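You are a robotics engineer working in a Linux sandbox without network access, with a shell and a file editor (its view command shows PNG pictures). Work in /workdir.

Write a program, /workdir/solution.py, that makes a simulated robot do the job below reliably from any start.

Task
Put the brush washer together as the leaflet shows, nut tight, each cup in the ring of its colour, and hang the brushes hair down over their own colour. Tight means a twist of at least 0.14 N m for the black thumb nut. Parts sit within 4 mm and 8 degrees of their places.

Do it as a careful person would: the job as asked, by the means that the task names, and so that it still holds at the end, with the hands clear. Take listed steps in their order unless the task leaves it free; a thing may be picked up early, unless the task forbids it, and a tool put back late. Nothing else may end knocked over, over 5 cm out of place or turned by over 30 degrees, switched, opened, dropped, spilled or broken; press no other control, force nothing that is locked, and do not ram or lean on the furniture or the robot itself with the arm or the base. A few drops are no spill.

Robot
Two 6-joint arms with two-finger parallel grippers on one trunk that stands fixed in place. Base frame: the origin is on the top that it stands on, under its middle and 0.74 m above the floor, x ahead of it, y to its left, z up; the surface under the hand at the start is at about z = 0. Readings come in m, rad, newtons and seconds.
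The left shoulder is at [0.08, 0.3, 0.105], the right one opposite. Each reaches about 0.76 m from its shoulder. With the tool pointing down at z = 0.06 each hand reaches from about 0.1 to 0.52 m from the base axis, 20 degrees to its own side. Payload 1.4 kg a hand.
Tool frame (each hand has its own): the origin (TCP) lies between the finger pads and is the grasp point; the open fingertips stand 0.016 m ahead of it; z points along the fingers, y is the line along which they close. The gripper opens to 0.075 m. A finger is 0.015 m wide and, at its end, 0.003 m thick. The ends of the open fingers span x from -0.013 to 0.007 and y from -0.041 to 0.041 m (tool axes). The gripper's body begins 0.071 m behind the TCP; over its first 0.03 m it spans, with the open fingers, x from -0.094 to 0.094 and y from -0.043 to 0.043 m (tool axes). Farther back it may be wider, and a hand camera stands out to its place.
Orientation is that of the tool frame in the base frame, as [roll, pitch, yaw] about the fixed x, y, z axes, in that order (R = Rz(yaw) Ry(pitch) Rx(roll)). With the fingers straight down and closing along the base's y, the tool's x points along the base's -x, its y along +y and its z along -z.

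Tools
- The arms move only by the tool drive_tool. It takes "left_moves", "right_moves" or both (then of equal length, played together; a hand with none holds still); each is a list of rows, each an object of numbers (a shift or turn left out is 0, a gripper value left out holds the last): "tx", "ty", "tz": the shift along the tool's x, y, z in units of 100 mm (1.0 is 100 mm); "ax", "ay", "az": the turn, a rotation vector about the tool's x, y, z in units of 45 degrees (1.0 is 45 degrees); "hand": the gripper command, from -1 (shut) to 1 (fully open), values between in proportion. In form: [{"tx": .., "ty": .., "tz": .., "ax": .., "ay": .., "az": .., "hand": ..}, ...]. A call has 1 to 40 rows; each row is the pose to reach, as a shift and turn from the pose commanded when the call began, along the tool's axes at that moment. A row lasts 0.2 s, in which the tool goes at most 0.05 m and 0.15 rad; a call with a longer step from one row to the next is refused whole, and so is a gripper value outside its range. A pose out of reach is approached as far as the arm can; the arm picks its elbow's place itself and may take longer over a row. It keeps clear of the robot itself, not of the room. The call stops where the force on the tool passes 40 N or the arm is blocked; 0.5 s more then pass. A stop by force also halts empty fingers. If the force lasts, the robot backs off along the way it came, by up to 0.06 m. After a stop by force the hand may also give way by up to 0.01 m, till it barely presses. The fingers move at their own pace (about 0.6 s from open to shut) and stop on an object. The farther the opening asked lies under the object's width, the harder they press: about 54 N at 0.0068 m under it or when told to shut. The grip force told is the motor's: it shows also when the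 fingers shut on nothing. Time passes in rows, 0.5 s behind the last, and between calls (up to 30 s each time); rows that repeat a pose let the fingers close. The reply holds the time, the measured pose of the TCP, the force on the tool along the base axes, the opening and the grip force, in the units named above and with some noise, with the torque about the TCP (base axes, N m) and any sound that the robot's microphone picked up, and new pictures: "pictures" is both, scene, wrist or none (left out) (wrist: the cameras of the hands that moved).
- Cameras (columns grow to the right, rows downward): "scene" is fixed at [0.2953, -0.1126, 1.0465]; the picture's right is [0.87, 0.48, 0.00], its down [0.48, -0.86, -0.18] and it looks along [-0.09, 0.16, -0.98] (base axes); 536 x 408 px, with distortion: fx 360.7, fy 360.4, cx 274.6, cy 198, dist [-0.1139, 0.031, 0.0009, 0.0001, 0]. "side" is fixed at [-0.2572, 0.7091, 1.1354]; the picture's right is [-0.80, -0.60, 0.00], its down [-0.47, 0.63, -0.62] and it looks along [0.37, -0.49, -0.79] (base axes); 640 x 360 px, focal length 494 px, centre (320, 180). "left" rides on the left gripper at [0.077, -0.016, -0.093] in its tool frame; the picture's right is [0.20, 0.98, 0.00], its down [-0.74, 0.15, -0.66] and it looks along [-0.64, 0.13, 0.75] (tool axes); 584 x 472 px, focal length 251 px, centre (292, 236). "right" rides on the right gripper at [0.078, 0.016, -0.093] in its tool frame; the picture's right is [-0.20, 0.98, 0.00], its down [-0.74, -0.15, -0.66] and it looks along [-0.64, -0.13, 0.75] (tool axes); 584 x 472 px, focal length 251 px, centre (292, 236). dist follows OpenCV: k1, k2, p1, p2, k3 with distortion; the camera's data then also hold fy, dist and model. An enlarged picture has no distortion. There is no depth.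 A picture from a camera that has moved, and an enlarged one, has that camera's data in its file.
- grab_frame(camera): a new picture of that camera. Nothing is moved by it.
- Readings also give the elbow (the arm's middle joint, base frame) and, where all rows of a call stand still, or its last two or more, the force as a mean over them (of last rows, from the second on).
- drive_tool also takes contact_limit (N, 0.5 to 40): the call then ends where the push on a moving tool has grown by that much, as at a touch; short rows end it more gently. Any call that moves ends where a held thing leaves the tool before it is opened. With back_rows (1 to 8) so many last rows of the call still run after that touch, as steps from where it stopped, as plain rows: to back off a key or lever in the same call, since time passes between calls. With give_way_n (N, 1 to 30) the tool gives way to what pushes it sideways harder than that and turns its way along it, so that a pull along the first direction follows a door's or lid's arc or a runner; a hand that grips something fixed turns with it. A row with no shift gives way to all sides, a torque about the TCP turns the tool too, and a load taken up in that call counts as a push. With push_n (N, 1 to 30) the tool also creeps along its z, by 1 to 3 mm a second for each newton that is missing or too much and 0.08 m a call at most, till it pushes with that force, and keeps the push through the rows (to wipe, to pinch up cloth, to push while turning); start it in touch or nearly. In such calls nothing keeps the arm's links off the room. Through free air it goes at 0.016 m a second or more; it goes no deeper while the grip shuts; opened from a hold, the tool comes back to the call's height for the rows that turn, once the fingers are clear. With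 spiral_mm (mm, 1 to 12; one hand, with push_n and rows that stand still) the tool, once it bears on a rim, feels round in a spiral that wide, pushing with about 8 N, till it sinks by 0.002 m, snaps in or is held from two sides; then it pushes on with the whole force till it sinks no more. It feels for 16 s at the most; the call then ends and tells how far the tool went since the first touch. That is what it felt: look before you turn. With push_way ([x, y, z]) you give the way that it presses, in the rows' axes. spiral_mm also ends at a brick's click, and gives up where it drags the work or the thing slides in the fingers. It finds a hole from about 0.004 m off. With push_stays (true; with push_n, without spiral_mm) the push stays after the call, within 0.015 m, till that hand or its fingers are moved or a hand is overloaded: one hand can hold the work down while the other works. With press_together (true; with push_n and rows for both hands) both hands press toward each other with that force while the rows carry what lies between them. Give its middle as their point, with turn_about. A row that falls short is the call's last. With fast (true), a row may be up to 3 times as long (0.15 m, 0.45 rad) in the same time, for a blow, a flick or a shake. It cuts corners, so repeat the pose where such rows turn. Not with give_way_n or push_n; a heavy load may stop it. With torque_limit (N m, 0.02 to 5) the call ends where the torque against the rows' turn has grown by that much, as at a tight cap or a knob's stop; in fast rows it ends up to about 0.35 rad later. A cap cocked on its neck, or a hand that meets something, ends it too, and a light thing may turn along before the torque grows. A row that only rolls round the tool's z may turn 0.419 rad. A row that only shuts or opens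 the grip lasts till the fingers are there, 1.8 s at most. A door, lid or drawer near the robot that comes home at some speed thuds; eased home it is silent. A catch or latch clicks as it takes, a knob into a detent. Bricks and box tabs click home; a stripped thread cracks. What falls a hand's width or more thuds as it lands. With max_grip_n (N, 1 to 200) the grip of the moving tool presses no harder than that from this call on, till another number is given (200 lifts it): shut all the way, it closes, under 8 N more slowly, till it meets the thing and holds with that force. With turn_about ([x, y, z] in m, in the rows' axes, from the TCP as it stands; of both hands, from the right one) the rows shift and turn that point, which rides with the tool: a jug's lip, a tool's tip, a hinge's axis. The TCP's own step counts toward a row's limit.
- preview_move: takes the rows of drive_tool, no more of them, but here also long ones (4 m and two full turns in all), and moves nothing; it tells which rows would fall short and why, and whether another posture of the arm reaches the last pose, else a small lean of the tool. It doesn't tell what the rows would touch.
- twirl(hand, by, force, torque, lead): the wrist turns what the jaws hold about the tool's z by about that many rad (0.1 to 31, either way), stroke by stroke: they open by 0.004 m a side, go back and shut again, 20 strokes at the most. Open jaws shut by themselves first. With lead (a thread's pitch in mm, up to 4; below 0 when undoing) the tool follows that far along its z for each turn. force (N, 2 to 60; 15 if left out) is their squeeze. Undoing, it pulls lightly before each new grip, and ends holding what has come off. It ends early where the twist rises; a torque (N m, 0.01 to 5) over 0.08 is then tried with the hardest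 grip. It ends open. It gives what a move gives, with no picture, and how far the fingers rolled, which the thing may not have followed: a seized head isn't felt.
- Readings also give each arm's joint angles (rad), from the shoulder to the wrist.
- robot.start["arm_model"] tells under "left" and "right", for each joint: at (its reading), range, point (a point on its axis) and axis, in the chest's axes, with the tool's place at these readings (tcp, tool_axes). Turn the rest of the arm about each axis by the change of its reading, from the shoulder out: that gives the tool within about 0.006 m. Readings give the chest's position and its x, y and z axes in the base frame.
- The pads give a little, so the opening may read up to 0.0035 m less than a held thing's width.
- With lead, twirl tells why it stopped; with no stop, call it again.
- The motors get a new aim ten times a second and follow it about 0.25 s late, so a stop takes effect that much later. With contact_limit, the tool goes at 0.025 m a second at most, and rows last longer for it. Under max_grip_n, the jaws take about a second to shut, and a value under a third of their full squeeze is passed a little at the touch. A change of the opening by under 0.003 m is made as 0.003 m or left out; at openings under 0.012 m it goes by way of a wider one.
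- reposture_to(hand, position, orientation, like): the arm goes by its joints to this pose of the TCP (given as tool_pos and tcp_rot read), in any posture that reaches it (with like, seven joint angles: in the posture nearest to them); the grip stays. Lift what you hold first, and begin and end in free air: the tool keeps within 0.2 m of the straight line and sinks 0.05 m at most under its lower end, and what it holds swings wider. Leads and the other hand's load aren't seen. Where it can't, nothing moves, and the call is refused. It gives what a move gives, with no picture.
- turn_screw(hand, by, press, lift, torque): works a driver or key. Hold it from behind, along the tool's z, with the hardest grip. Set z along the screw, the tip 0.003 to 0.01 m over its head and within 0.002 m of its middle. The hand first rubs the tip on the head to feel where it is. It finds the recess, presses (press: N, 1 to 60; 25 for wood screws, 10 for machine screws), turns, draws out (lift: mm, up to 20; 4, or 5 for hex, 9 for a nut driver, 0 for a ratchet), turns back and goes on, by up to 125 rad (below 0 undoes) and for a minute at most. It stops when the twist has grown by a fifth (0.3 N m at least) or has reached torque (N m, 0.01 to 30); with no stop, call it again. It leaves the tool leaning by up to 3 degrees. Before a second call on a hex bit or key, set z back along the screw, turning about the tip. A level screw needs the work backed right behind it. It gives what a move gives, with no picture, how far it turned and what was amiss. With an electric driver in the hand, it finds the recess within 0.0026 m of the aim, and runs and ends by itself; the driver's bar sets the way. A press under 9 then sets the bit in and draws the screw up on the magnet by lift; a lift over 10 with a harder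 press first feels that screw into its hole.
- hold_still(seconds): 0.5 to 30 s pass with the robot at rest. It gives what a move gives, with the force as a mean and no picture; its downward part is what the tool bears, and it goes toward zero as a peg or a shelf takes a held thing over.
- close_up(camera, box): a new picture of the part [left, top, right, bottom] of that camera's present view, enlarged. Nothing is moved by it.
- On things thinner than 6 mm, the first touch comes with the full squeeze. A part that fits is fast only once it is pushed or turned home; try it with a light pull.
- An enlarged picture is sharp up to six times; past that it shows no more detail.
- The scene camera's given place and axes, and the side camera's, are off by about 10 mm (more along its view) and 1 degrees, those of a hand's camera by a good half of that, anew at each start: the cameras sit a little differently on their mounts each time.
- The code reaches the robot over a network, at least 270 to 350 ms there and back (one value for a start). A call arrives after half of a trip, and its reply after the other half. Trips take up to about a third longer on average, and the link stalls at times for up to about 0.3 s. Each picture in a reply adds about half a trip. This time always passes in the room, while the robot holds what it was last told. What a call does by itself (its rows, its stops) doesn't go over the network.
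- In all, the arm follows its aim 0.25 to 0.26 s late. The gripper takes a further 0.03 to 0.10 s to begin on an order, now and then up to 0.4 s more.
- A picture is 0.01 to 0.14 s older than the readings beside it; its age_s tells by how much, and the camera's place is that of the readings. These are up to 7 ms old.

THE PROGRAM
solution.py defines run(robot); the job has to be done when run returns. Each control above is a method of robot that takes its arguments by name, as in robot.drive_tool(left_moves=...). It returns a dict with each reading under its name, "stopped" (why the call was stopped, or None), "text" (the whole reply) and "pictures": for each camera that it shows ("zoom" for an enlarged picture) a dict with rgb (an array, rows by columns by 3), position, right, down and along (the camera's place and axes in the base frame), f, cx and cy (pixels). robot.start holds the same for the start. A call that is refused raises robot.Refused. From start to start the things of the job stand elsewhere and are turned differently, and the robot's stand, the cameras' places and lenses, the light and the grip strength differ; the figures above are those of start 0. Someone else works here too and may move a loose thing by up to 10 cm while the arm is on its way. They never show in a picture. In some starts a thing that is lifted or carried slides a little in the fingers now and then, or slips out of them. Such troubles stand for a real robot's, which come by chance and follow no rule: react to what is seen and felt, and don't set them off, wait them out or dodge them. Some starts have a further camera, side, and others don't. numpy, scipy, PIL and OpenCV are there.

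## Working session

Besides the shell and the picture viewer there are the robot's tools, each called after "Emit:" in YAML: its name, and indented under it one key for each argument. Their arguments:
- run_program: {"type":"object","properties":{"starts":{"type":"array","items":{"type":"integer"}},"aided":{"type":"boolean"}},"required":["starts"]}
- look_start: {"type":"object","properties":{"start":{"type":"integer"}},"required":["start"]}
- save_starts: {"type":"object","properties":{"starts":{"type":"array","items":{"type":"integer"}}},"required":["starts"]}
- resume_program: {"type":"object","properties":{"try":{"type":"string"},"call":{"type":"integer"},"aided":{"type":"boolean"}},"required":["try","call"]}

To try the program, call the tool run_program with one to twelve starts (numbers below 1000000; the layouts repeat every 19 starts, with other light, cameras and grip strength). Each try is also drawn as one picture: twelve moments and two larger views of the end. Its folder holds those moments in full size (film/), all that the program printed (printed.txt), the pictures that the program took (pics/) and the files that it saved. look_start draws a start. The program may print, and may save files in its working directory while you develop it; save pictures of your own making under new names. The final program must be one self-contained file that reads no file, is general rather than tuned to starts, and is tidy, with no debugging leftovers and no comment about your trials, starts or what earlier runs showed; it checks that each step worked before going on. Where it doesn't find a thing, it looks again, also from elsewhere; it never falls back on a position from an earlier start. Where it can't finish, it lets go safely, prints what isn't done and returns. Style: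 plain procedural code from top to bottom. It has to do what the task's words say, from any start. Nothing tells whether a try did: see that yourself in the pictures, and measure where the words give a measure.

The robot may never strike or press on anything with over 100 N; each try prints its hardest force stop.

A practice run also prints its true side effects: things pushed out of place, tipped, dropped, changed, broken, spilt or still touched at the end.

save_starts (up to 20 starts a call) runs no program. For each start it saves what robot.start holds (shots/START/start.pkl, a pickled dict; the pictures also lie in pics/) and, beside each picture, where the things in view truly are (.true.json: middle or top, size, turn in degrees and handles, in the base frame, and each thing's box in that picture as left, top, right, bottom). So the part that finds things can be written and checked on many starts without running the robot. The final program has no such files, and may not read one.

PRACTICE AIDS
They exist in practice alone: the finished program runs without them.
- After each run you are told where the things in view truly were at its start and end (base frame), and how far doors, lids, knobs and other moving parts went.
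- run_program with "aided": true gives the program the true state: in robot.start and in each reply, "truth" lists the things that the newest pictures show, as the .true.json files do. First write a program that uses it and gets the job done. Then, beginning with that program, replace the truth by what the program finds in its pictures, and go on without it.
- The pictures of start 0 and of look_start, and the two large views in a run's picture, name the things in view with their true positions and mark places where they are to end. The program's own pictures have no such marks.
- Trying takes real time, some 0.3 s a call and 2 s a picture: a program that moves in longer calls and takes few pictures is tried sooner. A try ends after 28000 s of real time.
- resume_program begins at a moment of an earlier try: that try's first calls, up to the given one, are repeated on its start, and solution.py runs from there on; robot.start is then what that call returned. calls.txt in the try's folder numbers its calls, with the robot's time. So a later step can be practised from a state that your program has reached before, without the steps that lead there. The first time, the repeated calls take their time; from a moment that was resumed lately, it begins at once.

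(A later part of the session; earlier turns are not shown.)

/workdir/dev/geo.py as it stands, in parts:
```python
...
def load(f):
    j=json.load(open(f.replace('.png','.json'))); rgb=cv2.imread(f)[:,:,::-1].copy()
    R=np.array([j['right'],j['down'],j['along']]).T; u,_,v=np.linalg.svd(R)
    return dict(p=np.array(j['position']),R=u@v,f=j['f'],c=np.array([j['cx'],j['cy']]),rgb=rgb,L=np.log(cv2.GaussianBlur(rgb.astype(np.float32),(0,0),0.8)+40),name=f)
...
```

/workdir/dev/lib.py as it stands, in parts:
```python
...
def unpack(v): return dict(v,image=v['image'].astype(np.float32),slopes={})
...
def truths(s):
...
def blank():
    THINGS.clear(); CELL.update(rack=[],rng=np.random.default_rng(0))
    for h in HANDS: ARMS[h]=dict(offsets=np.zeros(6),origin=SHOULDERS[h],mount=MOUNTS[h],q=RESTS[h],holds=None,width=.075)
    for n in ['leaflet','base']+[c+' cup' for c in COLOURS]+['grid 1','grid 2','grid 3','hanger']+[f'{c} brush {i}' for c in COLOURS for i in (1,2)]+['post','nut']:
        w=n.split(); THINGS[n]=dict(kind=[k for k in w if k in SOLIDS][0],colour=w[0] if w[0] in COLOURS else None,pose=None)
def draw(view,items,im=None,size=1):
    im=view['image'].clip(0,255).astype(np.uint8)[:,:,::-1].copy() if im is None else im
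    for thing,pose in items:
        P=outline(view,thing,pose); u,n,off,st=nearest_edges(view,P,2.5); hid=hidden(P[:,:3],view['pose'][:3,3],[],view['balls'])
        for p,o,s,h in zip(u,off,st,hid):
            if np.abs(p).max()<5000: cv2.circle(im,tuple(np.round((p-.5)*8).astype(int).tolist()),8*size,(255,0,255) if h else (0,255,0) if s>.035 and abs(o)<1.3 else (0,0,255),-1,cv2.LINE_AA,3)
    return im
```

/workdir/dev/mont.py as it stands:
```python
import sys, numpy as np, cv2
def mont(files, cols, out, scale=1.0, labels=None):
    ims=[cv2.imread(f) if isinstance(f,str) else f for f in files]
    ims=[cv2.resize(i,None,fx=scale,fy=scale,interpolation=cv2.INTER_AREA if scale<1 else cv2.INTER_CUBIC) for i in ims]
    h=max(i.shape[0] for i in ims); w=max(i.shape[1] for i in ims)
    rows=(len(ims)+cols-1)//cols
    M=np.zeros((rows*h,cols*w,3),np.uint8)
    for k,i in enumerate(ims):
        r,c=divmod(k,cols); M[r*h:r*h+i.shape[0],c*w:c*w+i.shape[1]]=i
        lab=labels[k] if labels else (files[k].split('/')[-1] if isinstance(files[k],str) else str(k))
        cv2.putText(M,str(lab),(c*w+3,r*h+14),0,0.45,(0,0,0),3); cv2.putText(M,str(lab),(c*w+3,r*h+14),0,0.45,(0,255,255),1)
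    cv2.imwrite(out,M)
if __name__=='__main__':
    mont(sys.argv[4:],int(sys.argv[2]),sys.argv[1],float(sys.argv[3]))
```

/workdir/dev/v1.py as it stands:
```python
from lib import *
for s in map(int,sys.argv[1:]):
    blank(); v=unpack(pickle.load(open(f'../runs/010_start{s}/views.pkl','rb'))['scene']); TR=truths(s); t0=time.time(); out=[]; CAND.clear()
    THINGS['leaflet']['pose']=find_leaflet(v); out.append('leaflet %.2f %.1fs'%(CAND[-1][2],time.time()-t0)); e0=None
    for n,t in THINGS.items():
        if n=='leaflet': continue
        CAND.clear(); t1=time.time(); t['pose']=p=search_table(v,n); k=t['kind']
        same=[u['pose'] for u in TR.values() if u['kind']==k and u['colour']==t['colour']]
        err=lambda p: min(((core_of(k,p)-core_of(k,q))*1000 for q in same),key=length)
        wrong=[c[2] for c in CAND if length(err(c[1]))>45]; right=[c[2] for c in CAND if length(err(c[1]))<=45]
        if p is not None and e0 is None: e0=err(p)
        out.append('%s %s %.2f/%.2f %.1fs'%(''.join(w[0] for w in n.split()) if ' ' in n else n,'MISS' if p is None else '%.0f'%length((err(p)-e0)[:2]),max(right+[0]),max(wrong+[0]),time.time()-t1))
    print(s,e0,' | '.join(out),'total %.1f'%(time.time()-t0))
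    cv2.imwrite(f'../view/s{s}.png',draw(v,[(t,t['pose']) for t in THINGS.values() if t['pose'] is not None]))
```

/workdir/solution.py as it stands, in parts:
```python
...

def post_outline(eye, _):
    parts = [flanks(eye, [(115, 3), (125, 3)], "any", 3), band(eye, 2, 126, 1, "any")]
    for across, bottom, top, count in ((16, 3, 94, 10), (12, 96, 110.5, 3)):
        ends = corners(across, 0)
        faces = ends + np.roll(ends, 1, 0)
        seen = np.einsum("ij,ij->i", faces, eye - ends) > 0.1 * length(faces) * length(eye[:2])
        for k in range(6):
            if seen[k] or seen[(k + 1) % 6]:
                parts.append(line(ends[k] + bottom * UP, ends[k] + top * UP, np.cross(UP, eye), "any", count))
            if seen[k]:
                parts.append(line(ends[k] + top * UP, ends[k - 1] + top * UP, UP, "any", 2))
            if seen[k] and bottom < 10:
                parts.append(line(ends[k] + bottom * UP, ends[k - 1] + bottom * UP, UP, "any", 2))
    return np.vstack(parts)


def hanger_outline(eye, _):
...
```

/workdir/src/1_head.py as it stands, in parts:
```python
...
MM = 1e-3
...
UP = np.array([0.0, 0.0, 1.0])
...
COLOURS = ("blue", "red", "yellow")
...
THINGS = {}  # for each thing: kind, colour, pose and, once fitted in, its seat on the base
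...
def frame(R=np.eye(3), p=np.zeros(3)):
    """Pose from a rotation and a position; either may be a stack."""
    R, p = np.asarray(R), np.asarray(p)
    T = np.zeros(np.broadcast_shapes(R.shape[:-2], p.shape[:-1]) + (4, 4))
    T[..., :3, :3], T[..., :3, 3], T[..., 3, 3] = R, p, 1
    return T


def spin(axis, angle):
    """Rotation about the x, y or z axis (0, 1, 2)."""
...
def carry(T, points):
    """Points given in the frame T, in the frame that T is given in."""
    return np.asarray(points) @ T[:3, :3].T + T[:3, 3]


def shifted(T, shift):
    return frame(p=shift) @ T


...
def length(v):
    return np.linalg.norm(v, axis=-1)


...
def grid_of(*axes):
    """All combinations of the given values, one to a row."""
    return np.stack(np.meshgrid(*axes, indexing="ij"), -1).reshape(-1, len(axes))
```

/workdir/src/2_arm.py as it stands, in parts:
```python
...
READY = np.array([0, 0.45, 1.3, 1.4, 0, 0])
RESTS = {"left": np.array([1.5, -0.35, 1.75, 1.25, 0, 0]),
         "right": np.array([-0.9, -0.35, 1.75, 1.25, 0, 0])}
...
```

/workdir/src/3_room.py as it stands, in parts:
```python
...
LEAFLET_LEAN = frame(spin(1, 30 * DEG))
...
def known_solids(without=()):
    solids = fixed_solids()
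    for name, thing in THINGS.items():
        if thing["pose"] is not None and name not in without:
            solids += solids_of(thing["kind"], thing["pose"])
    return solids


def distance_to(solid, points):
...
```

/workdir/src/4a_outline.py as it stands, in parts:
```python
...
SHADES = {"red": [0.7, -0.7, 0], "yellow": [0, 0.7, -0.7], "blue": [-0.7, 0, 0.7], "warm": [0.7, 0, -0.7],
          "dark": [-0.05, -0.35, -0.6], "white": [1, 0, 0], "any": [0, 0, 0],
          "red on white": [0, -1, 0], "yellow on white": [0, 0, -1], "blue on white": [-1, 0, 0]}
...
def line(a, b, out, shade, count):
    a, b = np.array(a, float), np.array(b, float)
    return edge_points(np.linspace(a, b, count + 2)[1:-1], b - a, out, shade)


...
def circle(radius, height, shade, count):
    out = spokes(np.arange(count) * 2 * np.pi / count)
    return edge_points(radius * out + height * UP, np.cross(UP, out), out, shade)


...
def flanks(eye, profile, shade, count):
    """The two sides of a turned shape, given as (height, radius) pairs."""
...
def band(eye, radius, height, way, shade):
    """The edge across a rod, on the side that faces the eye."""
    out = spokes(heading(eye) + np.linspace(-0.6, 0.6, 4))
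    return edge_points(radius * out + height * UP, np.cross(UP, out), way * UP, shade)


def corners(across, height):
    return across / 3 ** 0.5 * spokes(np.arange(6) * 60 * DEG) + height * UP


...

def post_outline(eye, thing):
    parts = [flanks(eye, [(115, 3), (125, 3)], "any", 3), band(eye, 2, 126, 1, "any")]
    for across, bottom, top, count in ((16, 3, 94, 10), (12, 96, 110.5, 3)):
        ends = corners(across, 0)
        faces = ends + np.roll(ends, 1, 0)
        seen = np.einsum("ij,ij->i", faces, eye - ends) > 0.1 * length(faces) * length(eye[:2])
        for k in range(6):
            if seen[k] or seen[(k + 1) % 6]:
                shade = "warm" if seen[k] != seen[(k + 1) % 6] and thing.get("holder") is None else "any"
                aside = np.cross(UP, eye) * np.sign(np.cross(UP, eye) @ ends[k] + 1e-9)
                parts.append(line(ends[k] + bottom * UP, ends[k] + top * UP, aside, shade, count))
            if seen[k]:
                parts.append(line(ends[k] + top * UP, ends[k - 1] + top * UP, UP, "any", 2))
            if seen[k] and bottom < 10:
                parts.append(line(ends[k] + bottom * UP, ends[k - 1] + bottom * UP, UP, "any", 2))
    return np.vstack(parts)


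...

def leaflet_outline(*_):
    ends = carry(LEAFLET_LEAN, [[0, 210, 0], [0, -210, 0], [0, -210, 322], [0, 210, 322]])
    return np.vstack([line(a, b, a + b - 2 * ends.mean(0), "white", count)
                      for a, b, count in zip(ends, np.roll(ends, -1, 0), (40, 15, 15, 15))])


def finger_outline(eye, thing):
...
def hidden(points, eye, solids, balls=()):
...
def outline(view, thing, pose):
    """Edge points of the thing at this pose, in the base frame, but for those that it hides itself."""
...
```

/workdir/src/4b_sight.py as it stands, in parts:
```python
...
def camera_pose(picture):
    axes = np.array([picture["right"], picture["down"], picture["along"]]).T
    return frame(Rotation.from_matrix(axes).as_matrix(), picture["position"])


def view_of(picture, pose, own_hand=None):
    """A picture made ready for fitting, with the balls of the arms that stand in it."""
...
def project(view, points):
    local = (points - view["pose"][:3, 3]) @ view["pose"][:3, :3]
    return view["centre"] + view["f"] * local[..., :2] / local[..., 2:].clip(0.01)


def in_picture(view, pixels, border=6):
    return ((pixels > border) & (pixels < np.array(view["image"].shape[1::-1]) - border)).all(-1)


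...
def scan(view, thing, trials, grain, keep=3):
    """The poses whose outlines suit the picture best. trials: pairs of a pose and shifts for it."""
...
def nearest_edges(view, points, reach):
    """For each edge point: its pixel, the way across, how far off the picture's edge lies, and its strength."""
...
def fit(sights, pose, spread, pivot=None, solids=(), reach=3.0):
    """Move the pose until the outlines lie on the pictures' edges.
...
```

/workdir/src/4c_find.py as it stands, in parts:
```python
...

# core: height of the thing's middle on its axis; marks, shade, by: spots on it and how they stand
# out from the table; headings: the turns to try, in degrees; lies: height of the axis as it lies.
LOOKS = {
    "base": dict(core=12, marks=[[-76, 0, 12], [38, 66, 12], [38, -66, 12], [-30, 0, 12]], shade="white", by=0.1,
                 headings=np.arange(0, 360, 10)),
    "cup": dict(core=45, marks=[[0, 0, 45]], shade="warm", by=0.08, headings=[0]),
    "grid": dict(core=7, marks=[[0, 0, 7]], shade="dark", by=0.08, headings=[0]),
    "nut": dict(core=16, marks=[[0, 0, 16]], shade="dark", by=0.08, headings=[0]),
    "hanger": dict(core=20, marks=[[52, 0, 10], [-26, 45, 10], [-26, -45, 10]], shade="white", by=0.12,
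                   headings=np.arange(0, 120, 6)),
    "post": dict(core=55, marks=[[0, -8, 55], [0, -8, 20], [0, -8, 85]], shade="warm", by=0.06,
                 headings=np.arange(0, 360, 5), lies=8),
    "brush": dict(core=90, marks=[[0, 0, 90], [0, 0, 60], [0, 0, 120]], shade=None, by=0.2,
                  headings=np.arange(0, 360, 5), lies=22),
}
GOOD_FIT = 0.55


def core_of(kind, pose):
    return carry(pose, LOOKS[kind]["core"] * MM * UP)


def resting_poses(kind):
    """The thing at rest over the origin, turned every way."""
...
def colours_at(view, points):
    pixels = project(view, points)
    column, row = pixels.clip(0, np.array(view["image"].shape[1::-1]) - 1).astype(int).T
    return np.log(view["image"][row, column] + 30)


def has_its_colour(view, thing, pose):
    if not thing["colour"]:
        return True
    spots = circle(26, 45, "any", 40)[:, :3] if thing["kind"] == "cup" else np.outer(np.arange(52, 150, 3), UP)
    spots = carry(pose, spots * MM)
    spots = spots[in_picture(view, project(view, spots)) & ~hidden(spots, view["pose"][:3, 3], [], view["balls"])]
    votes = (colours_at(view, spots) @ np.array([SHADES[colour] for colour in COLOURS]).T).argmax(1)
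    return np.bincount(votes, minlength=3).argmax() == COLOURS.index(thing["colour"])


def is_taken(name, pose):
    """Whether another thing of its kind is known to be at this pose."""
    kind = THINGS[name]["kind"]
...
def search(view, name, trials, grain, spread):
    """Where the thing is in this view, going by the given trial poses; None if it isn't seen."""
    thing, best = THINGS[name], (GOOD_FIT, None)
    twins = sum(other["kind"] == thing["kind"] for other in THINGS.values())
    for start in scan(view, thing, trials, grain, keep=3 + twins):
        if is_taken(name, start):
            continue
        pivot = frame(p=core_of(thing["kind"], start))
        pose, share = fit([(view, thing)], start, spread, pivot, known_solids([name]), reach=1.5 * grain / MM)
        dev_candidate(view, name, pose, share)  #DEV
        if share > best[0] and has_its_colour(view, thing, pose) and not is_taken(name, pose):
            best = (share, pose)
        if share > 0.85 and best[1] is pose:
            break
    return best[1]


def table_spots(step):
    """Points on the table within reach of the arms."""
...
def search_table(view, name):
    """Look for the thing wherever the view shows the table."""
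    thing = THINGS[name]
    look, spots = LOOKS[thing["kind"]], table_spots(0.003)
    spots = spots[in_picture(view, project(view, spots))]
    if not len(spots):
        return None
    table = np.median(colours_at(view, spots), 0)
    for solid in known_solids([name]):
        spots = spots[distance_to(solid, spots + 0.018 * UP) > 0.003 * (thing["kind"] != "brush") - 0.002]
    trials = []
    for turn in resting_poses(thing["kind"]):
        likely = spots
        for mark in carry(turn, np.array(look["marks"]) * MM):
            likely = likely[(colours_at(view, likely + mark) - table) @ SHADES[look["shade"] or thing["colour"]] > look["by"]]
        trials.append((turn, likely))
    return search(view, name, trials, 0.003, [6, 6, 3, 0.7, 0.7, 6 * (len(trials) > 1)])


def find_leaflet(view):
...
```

View /workdir/view/a.png

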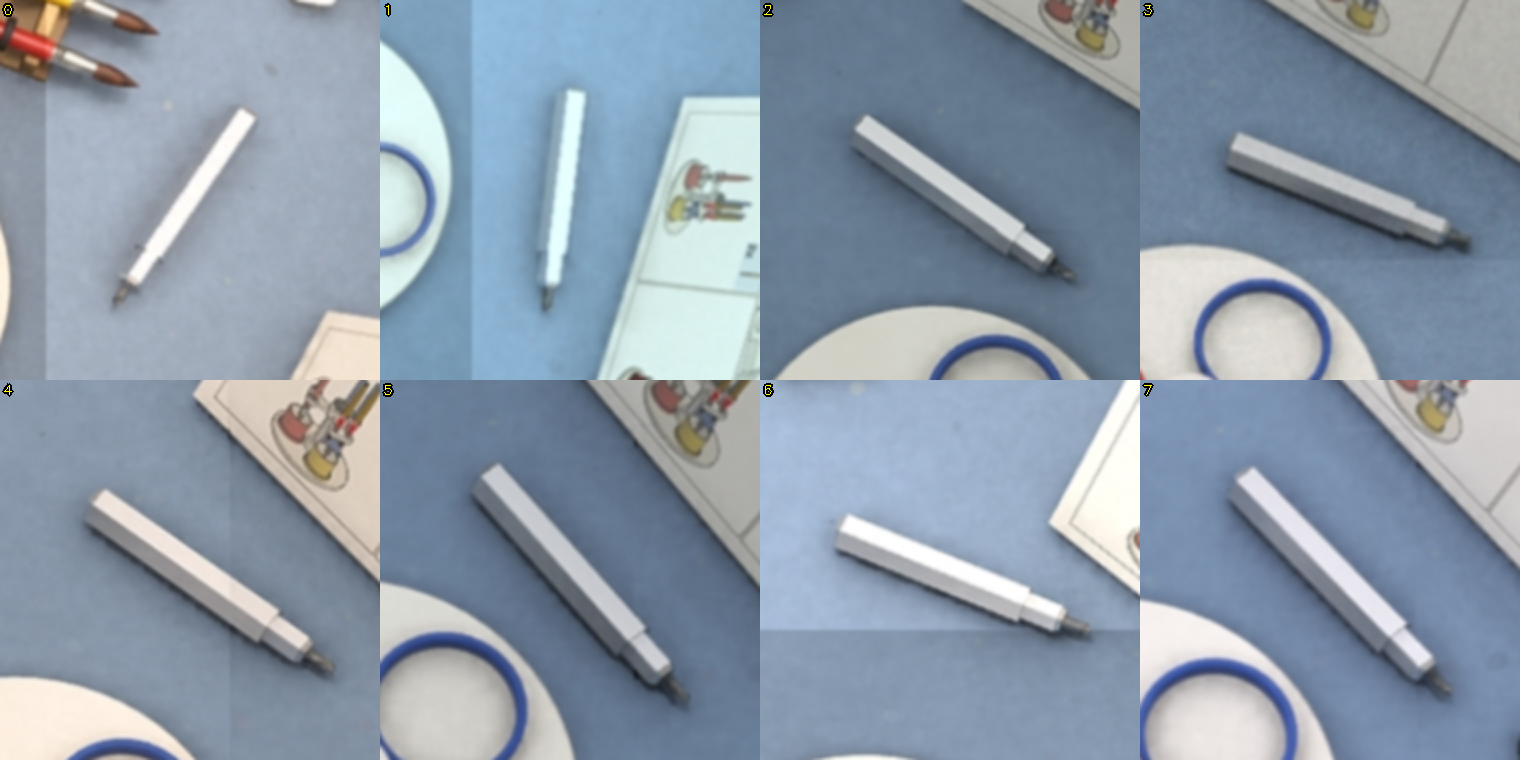

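View /workdir/view/b.png

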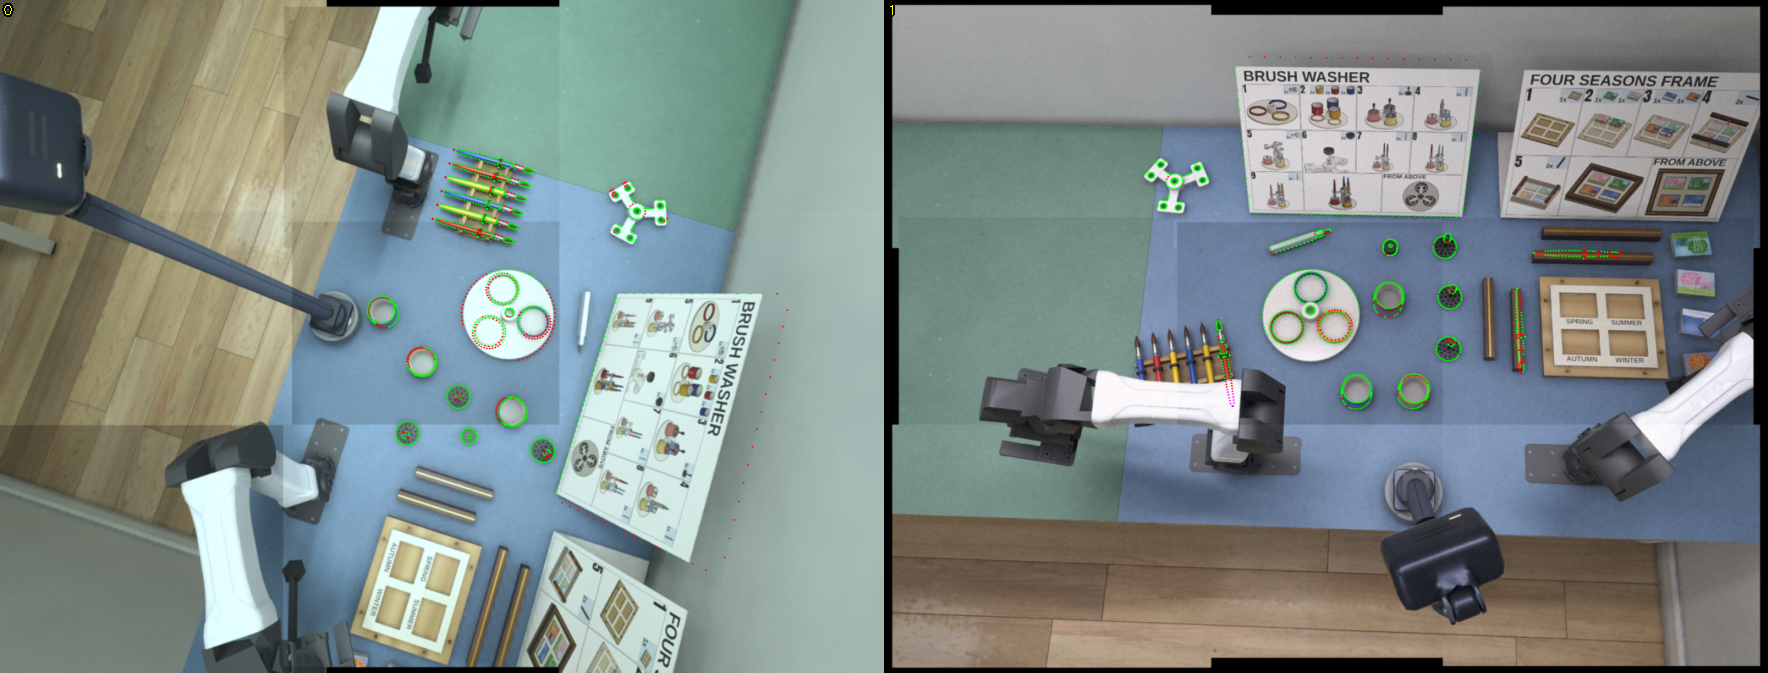

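```bash
cd /workdir; cat > dev/ed.py <<'E'
import glob
def sub(a,b,n=1):
    F=[f for f in sorted(glob.glob('/workdir/src/*.py')) if a in open(f).read()]
    assert len(F)==1,(F,a); s=open(F[0]).read(); assert n==0 or s.count(a)==n,(s.count(a),a); open(F[0],'w').write(s.replace(a,b))
def between(a,b,new):
    """replace from the start of a up to (not including) b"""
    F=[f for f in sorted(glob.glob('/workdir/src/*.py')) if a in open(f).read()]
    assert len(F)==1,(F,a); s=open(F[0]).read(); i=s.index(a); j=s.index(b,i+1) if b else len(s); open(F[0],'w').write(s[:i]+new+s[j:])
def func(name,new):
    F=[f for f in sorted(glob.glob('/workdir/src/*.py')) if f'\ndef {name}(' in open(f).read()]
    assert len(F)==1,(F,name); s=open(F[0]).read(); i=s.index(f'\ndef {name}(')+1; j=s.find('\n\n\n',i); j=len(s) if j<0 else j+3
    open(F[0],'w').write(s[:i]+(new.strip('\n')+'\n\n\n' if new.strip() else '')+s[j:])
E
cd dev; python3 - <<'E'
from ed import *
sub('''RESTS = {"left": np.array([1.5, -0.35, 1.75, 1.25, 0, 0]),''','''RESTS = {"left": np.array([1.85, 0.15, 1.45, 1.35, 0, 0]),''')
func('leaflet_outline','''
def leaflet_outline(*_):
    ends = carry(LEAFLET_LEAN, [[0, 210, 240], [0, 210, 0], [0, -210, 0], [0, -210, 240]])
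    return np.vstack([line(a, b, a + b - 2 * ends.mean(0), "white", count)
                      for a, b, count in zip(ends, ends[1:], (18, 40, 18))])
''')
func('post_outline','''
def post_outline(eye, _):
    parts = [flanks(eye, [(115, 3), (125, 3)], "any", 3), band(eye, 2, 126, 1, "any")]
    for across, bottom, top, count in ((16, 3, 94, 10), (12, 96, 110.5, 3)):
        ends = corners(across, 0)
        faces = ends + np.roll(ends, 1, 0)
        seen = np.einsum("ij,ij->i", faces, eye - ends) > 0.25 * length(faces) * length(eye[:2])
        for k in range(6):
            if seen[k] or seen[(k + 1) % 6]:
                parts.append(line(ends[k] + bottom * UP, ends[k] + top * UP, np.cross(UP, eye), "any", count))
            if seen[k]:
                parts.append(line(ends[k] + top * UP, ends[k - 1] + top * UP, UP, "any", 2))
            if seen[k] and bottom < 10:
                parts.append(line(ends[k] + bottom * UP, ends[k - 1] + bottom * UP, UP, "any", 2))
    return np.vstack(parts)
''')
between('# core: height','GOOD_FIT','''# core: height of the thing's middle on its axis; marks, shade, by: spots on it and how they stand
# out from the table; headings: the turns to try, in degrees; lies: height of the axis as it lies;
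# beside: spots next to it that are darker than it.
LOOKS = {
    "base": dict(core=12, marks=[[-76, 0, 12], [38, 66, 12], [38, -66, 12], [-30, 0, 12]], shade="white", by=0.1,
                 headings=np.arange(0, 360, 10)),
    "cup": dict(core=45, marks=[[0, 0, 45]], shade="warm", by=0.08, headings=[0]),
    "grid": dict(core=7, marks=[[0, 0, 7]], shade="dark", by=0.08, headings=[0]),
    "nut": dict(core=16, marks=[[0, 0, 16]], shade="dark", by=0.08, headings=[0]),
    "hanger": dict(core=20, marks=[[52, 0, 10], [-26, 45, 10], [-26, -45, 10]], shade="white", by=0.12,
                   headings=np.arange(0, 120, 6)),
    "post": dict(core=55, marks=[[0, -8, 55], [0, -8, 10], [0, -8, 88]], shade="white", by=0.05,
                 beside=[[15, 0, 55], [-15, 0, 55], [0, 0, -7], [0, 0, 122], [15, 0, 10], [-15, 0, 10]],
                 headings=np.arange(0, 360, 4), lies=8),
    "brush": dict(core=90, marks=[[0, 0, 90], [0, 0, 60], [0, 0, 120]], shade=None, by=0.2,
                  headings=np.arange(0, 360, 5), lies=22),
}
''')
func('has_its_colour','''
def has_its_colour(view, thing, pose):
    if not thing["colour"]:
        return True
    cup = thing["kind"] == "cup"
    spots = carry(pose, MM * (circle(26, 45, "any", 40)[:, :3] if cup else np.outer(np.arange(52, 160, 3), UP)))
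    spots = spots[in_picture(view, project(view, spots)) & ~hidden(spots, view["pose"][:3, 3], [], view["balls"])]
    hues = colours_at(view, spots) @ np.array([SHADES[colour] for colour in COLOURS]).T
    own = COLOURS.index(thing["colour"])
    lead = hues[:, own] - np.delete(hues, own, 1).max(1)
    return len(lead) > 4 and np.median(lead) > (0 if cup else 0.2)
''')
func('search_table','''
def search_table(view, name, unknown_height=False):
    """Look for the thing wherever the view shows the table."""
    thing = THINGS[name]
    look, spots = LOOKS[thing["kind"]], table_spots(0.003)
    spots = spots[in_picture(view, project(view, spots))]
    if not len(spots):
        return None
    shade = SHADES[look["shade"] or thing["colour"]]
    table = np.median(colours_at(view, spots) @ shade)
    for solid in known_solids([name]) if thing["kind"] != "brush" else []:
        spots = spots[distance_to(solid, spots + 0.01 * UP) > 0.003]
    turns, trials = resting_poses(thing["kind"]), []
    if "lies" in look:
        spots = spots[colours_at(view, spots + carry(turns[0], np.array(look["marks"][0]) * MM)) @ shade > table + look["by"]]
    for turn in turns:
        likely, marks = spots, carry(turn, np.array(look["marks"]) * MM)
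        for mark in marks:
            likely = likely[colours_at(view, likely + mark) @ shade > table + look["by"]]
        for spot in look.get("beside", []):
            step = colours_at(view, likely + marks[0]) - colours_at(view, likely + carry(turn, np.array(spot) * MM))
            likely = likely[step @ shade > 0.1]
        trials.append((turn, likely))
    return search(view, name, trials, 0.003, [6, 6, 30 if unknown_height else 3, 0.7, 0.7, 6 * (len(turns) > 1)])
''')
s=open('v1.py').read()
s=s.replace("    THINGS['leaflet']['pose']=find_leaflet(v);","""    p=search_table(v,'base',True); eye=v['pose'][:3,3]; v['pose']=shifted(v['pose'],(p[:3,3]-eye)*-p[2,3]/(p[2,3]-eye[2])); out.append('dz %.0f'%(p[2,3]*1000))
    THINGS['leaflet']['pose']=find_leaflet(v);""")
open('v1.py','w').write(s)
E
export OMP_NUM_THREADS=1 OPENBLAS_NUM_THREADS=1; (timeout 500 python3 v1.py 0 1 2 3 4 > /tmp/o1 & timeout 500 python3 v1.py 5 6 7 8 9 >/tmp/o2; wait); cat /tmp/o1 /tmp/o2 | sed 's#/0.00##g; s# [01]\.[0-9]s##g; s# | #|#g; s#0\.#.#g'
```

```text
0 [-16.09 -16.99  -.01] dz 4|leaflet 1.00 4.7s|base 0 .97 2.0s|bc 1 1.00|rc 1 .90|yc 3 .75/.31|g1 2 .95/.44|g2 1 .85/.44|g3 3 .85/.44|hanger 4 .99|bb1 3 .91|bb2 1 .94|rb1 2 .89|rb2 1 .91|yb1 2 .91|yb2 2 .90|post 176 .00/.67 2.1s|nut 3 1.00 total 15.0
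1 [ -1.63 -1.47  -.02] dz 1|leaflet 1.00 5.1s|base 0 .99|bc 0 .98|rc 1 .81/.42|yc 1 .89|g1 1 .90|g2 1 .92|g3 1 .88|hanger 1 .99|bb1 2 .96|bb2 1 .94|rb1 2 .93|rb2 2 .85|yb1 1 .96|yb2 1 .87|post 1 .87/.70|nut 1 .83/.53 total 14.8
2 [-3.56  6.1  -.23] dz -40|leaflet 1.00 3.9s|base 0 .98|bc 3 .94|rc 2 .93|yc 2 .84/.26|g1 3 .85/.40|g2 3 .82/.40|g3 2 .77/.40|hanger 4 .97|bb1 2 .94|bb2 4 .94|rb1 2 .94|rb2 3 .93|yb1 3 .91|yb2 3 .91|post 328 .00/.57 2.1s|nut 2 1.00 total 13.2
3 [ 8.65 -4.06 -.1 ] dz -13|leaflet 1.00 3.8s|base 0 1.00|bc 0 .99|rc 0 1.00/.53|yc 1 .78/.50|g1 1 .87|g2 1 .87|g3 1 .93|hanger 1 1.00|bb1 1 .98|bb2 2 .94|rb1 0 .99|rb2 1 .93|yb1 1 1.00|yb2 1 .95|post 225 .00/.78|nut 1 1.00 total 12.5
4 [5.26 4.7  .25] dz 19|leaflet 1.00 4.2s|base 0 .99 2.7s|bc 0 .98|rc 2 .79/.49|yc 2 .77/.29|g1 2 .95|g2 1 .95|g3 3 .87|hanger 2 .99 2.4s|bb1 2 .95|bb2 0 .94|rb1 0 .95|rb2 1 .90|yb1 1 .89|yb2 1 .95|post 1 .89 2.5s|nut 1 .90 total 16.6
5 [  6.57 -34.45  -.17] dz -19|leaflet .96 3.8s|base 0 .99|bc MISS .00/.26|rc 1 .85|yc 3 .77/.28|g1 3 .95|g2 1 .89|g3 1 .85/.43|hanger 6 .98|bb1 4 .88|bb2 1 .91|rb1 0 .90|rb2 3 .87|yb1 1 .88|yb2 61 .84/.38|post 2 .87|nut 4 .90 total 12.2
6 [4.66 1.99 .04] dz 5|leaflet 1.00 3.9s|base 0 .99|bc 2 .97|rc 3 .83/.52|yc 1 .90|g1 1 .90|g2 3 .97|g3 2 .98|hanger 1 .99|bb1 3 .96|bb2 4 .99|rb1 2 .96|rb2 3 .93|yb1 2 .96|yb2 3 .93|post 1 .87 2.2s|nut 1 .98 total 14.2
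7 [ 19.39 -24.62  -.06] dz -4|leaflet .95 2.8s|base 0 .87|bc 1 .99|rc 3 .89|yc 4 .81/.26|g1 7 .89|g2 7 .87|g3 5 .84/.56|hanger 5 .99|bb1 MISS .49|bb2 MISS .49|rb1 4 .87|rb2 MISS .00/.53|yb1 5 .88/.61|yb2 MISS .00/.61|post 2 .87|nut 6 1.00 total 12.5
8 [-11.62   .21  -.14] dz -19|leaflet 1.00 4.7s|base 0 .99 2.2s|bc 2 .98|rc 3 .92|yc 5 .86|g1 1 .93|g2 2 .98|g3 4 .79/.48|hanger 5 .96|bb1 3 .95|bb2 5 .94|rb1 3 .95|rb2 4 .90|yb1 3 .95|yb2 4 .95|post 277 .00/.72 2.4s|nut 1 1.00 total 16.7
9 [ 15.81 -12.07  -.1 ] dz -15|leaflet 1.00 3.0s|base 0 1.00|bc 2 .98|rc 1 .86|yc 2 .70/.27|g1 0 .85|g2 2 .89|g3 2 .92|hanger 3 .99|bb1 1 .99|bb2 2 .96|rb1 2 .95|rb2 0 .98|yb1 0 .98|yb2 1 .93|post 1 .90|nut 1 .88 total 12.6
```

```bash
cd /workdir/dev; cat > v3.py <<'E'
from lib import *
ims=[]
for s,n in ((0,'post'),(2,'post'),(3,'post'),(8,'post'),(5,'blue cup'),(5,'yellow brush 2'),(5,'yellow brush 1')):
    blank(); v=unpack(pickle.load(open(f'../runs/010_start{s}/views.pkl','rb'))['scene']); TR=truths(s)
    p=search_table(v,'base',True); eye=v['pose'][:3,3]; v['pose']=shifted(v['pose'],(p[:3,3]-eye)*-p[2,3]/(p[2,3]-eye[2])); p=search_table(v,'base')
    t=TR[n]; P=shifted(t['pose'],p[:3,3]-TR['base']['pose'][:3,3])
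    if n=='post': P=P@frame(spin(2,np.pi))
    P,sh=fit([(v,t)],P,[6,6,3,.7,.7,6],reach=5); L=LOOKS[t['kind']]; shade=SHADES[L['shade'] or t['colour']]
    sp=table_spots(.01); sp=sp[in_picture(v,project(v,sp))]
    print(s,n,round(sh,2),colours_at(v,carry(P,np.array(L['marks'])*MM))@shade-np.median(colours_at(v,sp)@shade),colours_at(v,carry(P,np.array(L.get('beside',[[0,0,0]]))*MM))@shade-np.median(colours_at(v,sp)@shade),has_its_colour(v,t,P))
    u=project(v,core_of(t['kind'],P)).astype(int); k=dict(v,image=cv2.resize(v['image'][u[1]-110:u[1]+110,u[0]-110:u[0]+110],None,fx=2,fy=2),f=2*v['f'],centre=2*(v['centre']-u+110)); ims.append(draw(k,[(t,P)]))
mont(ims,4,'../view/a.png',1)
E
python3 v3.py
```

```text
0 post 0.54 [0.46 0.46 0.46] [-0.01  0.01  0.08 -0.18  0.02  0.  ] True
2 post 0.75 [0.5 0.5 0.5] [-0.06 -0.01  0.03 -0.24 -0.03  0.03] True
3 post 0.89 [0.65 0.64 0.66] [-0.13 -0.03  0.02  0.03 -0.08  0.  ] True
8 post 0.9 [0.48 0.49 0.49] [-0.21  0.03  0.06 -0.06 -0.1   0.06] True
5 blue cup 0.95 [0.06] [0.06] True
5 yellow brush 2 0.87 [0.52 0.59 0.45] [-0.07] True
5 yellow brush 1 0.88 [0.5  0.58 0.55] [-0.06] True
```

View /workdir/view/a.png

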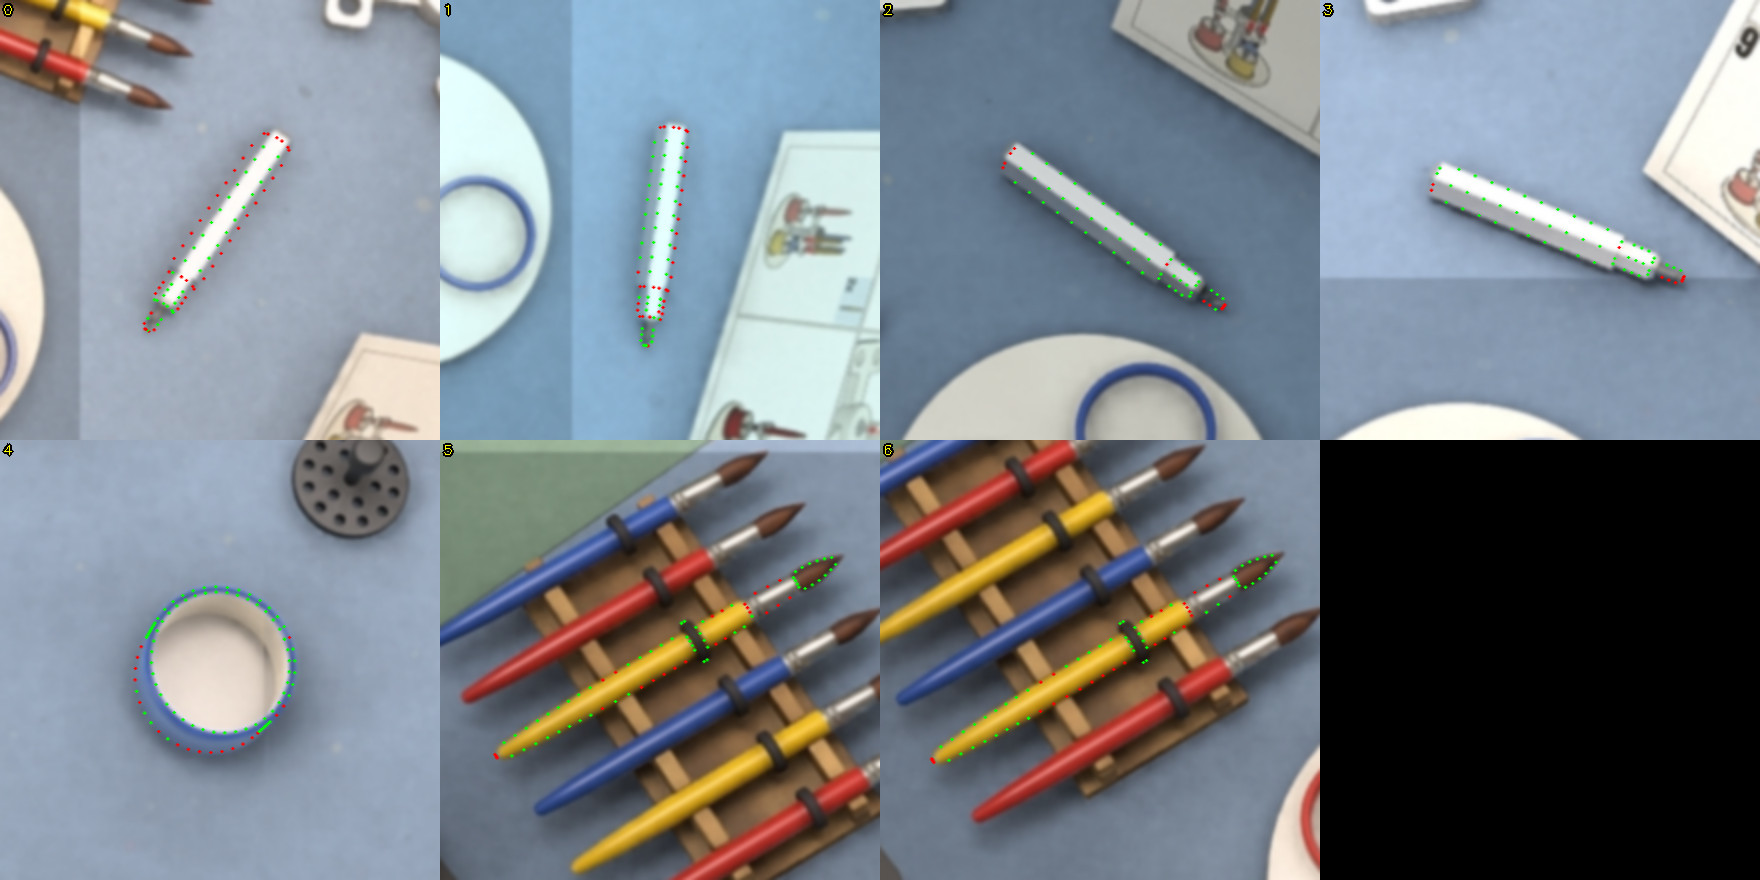

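```bash
cd /workdir/dev; python3 - <<'E'
from ed import *
sub('''marks=[[0, 0, 45]], shade="warm", by=0.08''','''marks=[[0, 0, 45]], shade="white", by=0.0''')
sub('''    for solid in known_solids([name]) if thing["kind"] != "brush" else []:
        spots = spots[distance_to(solid, spots + 0.01 * UP) > 0.003]
''','''    for solid in known_solids([name]) if thing["kind"] != "brush" else []:
        for height in (0.01, 0.022):
            spots = spots[distance_to(solid, spots + height * UP) > 0.003]
''')
sub('''    table = np.median(colours_at(view, spots) @ shade)
''','''    table = np.median(colours_at(view, spots), 0)
''')
sub('''        spots = spots[colours_at(view, spots + carry(turns[0], np.array(look["marks"][0]) * MM)) @ shade > table + look["by"]]
''','''        middle = colours_at(view, spots + carry(turns[0], np.array(look["marks"][0]) * MM)) - table
        grey = np.abs(middle @ np.array([SHADES["red"], SHADES["yellow"]]).T - 0.08).max(1) < 0.16
        spots = spots[(middle @ shade > look["by"]) & (grey | bool(thing["colour"]))]
''')
sub('''likely[colours_at(view, likely + mark) @ shade > table + look["by"]]''','''likely[(colours_at(view, likely + mark) - table) @ shade > look["by"]]''')
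sub('''GOOD_FIT = 0.55''','''GOOD_FITS = {"base": 0.6, "cup": 0.55, "grid": 0.62, "nut": 0.7, "hanger": 0.6, "post": 0.45, "brush": 0.62}''')
sub('''    thing, best = THINGS[name], (GOOD_FIT, None)
''','''    thing = THINGS[name]
    best = (GOOD_FITS[thing["kind"]], None)
''')
E
cat > v4.py <<'E'
from lib import *
def load(f):
    j=json.load(open(f.replace('.png','.json'))); j['rgb']=cv2.imread(f)[:,:,::-1].copy(); blank(); v=view_of(j,camera_pose(j)); v['balls']=np.zeros((0,4)); return v
TR=truths(0); kind=sys.argv[1]; ims=[]; R={}
for f in sorted(glob.glob('../runs/00[35]_start0/pics/*_zoom.png')):
    v=load(f)
    if v['pose'][2,3]>.6: continue
    for n,t in TR.items():
        if t['kind']!=kind: continue
        c=core_of(kind,t['pose'])
        if not in_picture(v,project(v,c),60) or length(c-v['pose'][:3,3])>.3: continue
        g=np.arange(-.024,.0241,.002); S=scan(v,t,[(t['pose'],grid_of(g,g,np.arange(-.015,.016,.005)))],.002,2)
        P,sh=max([fit([(v,t)],p,[10,10,10,3,3,4],frame(p=core_of(kind,p)),reach=4) for p in S],key=lambda x:x[1])
        P,sh=fit([(v,t)],P,[10,10,10,3,3,4],frame(p=core_of(kind,P)),reach=1.5)
        if sh<.45: continue
        ims.append(draw(v,[(t,P)])); print(f[-26:],n,round(sh,2))
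        pts=outline(v,t,P); sc=v['f']*MM/length(pts[:,:3]-v['pose'][:3,3]); u,nn,off,st=nearest_edges(v,pts,2.2*sc.mean())
        L=carry(np.linalg.inv(P),pts[:,:3])/MM; ax=np.abs(pts[:,6:9]@P[:3,2])>.9
        for l,a,o,s_,k,uu in zip(L,ax,off,st,sc,u):
            if s_>.05 and in_picture(v,uu): R.setdefault((('axial%+d'%0) if a else 'radial',round(l[2],1) if a else round(l[2]/(6 if kind in('brush','post') else 1))*(6 if kind in('brush','post') else 1),round(np.hypot(*l[:2]),0) if kind not in('brush',) else 0),[]).append(o/k)
print(' '.join('%s z%.1f r%.0f: %+.2f(%d)'%(k[0][0],k[1],k[2],np.median(x),len(x)) for k,x in sorted(R.items()) if len(x)>5))
mont(ims[:8],4,'../view/a.png',.75)
E
for k in post brush; do timeout 200 python3 v4.py $k | tail -n 9; cp ../view/a.png ../view/$k.png; done; cd ..; python3 dev/mont.py view/a.png 1 1 view/post.png view/brush.png
```

```text
3_start0/pics/012_zoom.png post 0.85
3_start0/pics/019_zoom.png post 0.96
5_start0/pics/061_zoom.png post 0.75
a z3.0 r8: -0.03(8) a z110.5 r6: +0.24(8) a z126.0 r2: -0.09(8) r z12.0 r9: -0.01(9) r z18.0 r9: -0.02(9) r z30.0 r9: -0.01(9) r z36.0 r9: -0.01(9) r z42.0 r9: +0.01(9) r z54.0 r9: -0.00(8) r z60.0 r9: -0.00(6) r z78.0 r9: +0.02(6) r z84.0 r9: +0.02(6) r z102.0 r7: +0.00(12) r z108.0 r7: -0.04(7)
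5_start0/pics/069_zoom.png red brush 2 0.74
5_start0/pics/069_zoom.png yellow brush 1 0.84
5_start0/pics/069_zoom.png yellow brush 2 0.9
5_start0/pics/072_zoom.png blue brush 1 0.74
5_start0/pics/072_zoom.png red brush 1 0.93
5_start0/pics/072_zoom.png red brush 2 0.6
5_start0/pics/072_zoom.png yellow brush 1 0.71
5_start0/pics/072_zoom.png yellow brush 2 0.71
a z24.0 r0: -0.01(81) a z48.0 r0: -0.52(88) a z71.5 r0: +0.13(79) a z76.5 r0: -0.02(81) a z170.0 r0: -0.02(52) r z6.0 r0: +0.14(75) r z12.0 r0: +0.29(77) r z18.0 r0: +0.45(42) r z24.0 r0: +0.46(42) r z30.0 r0: +0.55(45) r z36.0 r0: +0.44(43) r z42.0 r0: +0.32(43) r z54.0 r0: -0.05(44) r z60.0 r0: -0.23(90) r z66.0 r0: -0.24(45) r z72.0 r0: +0.06(78) r z84.0 r0: -0.34(92) r z90.0 r0: -0.29(46) r z96.0 r0: -0.26(46) r z102.0 r0: -0.16(46) r z108.0 r0: -0.13(41) r z114.0 r0: -0.05(39) r z120.0 r0: +0.15(36) r z126.0 r0: +0.22(36) r z132.0 r0: +0.23(36) r z138.0 r0: +0.24(35) r z144.0 r0: +0.24(32) r z150.0 r0: +0.35(27) r z156.0 r0: +0.19(54) r z162.0 r0: -0.02(26)
```

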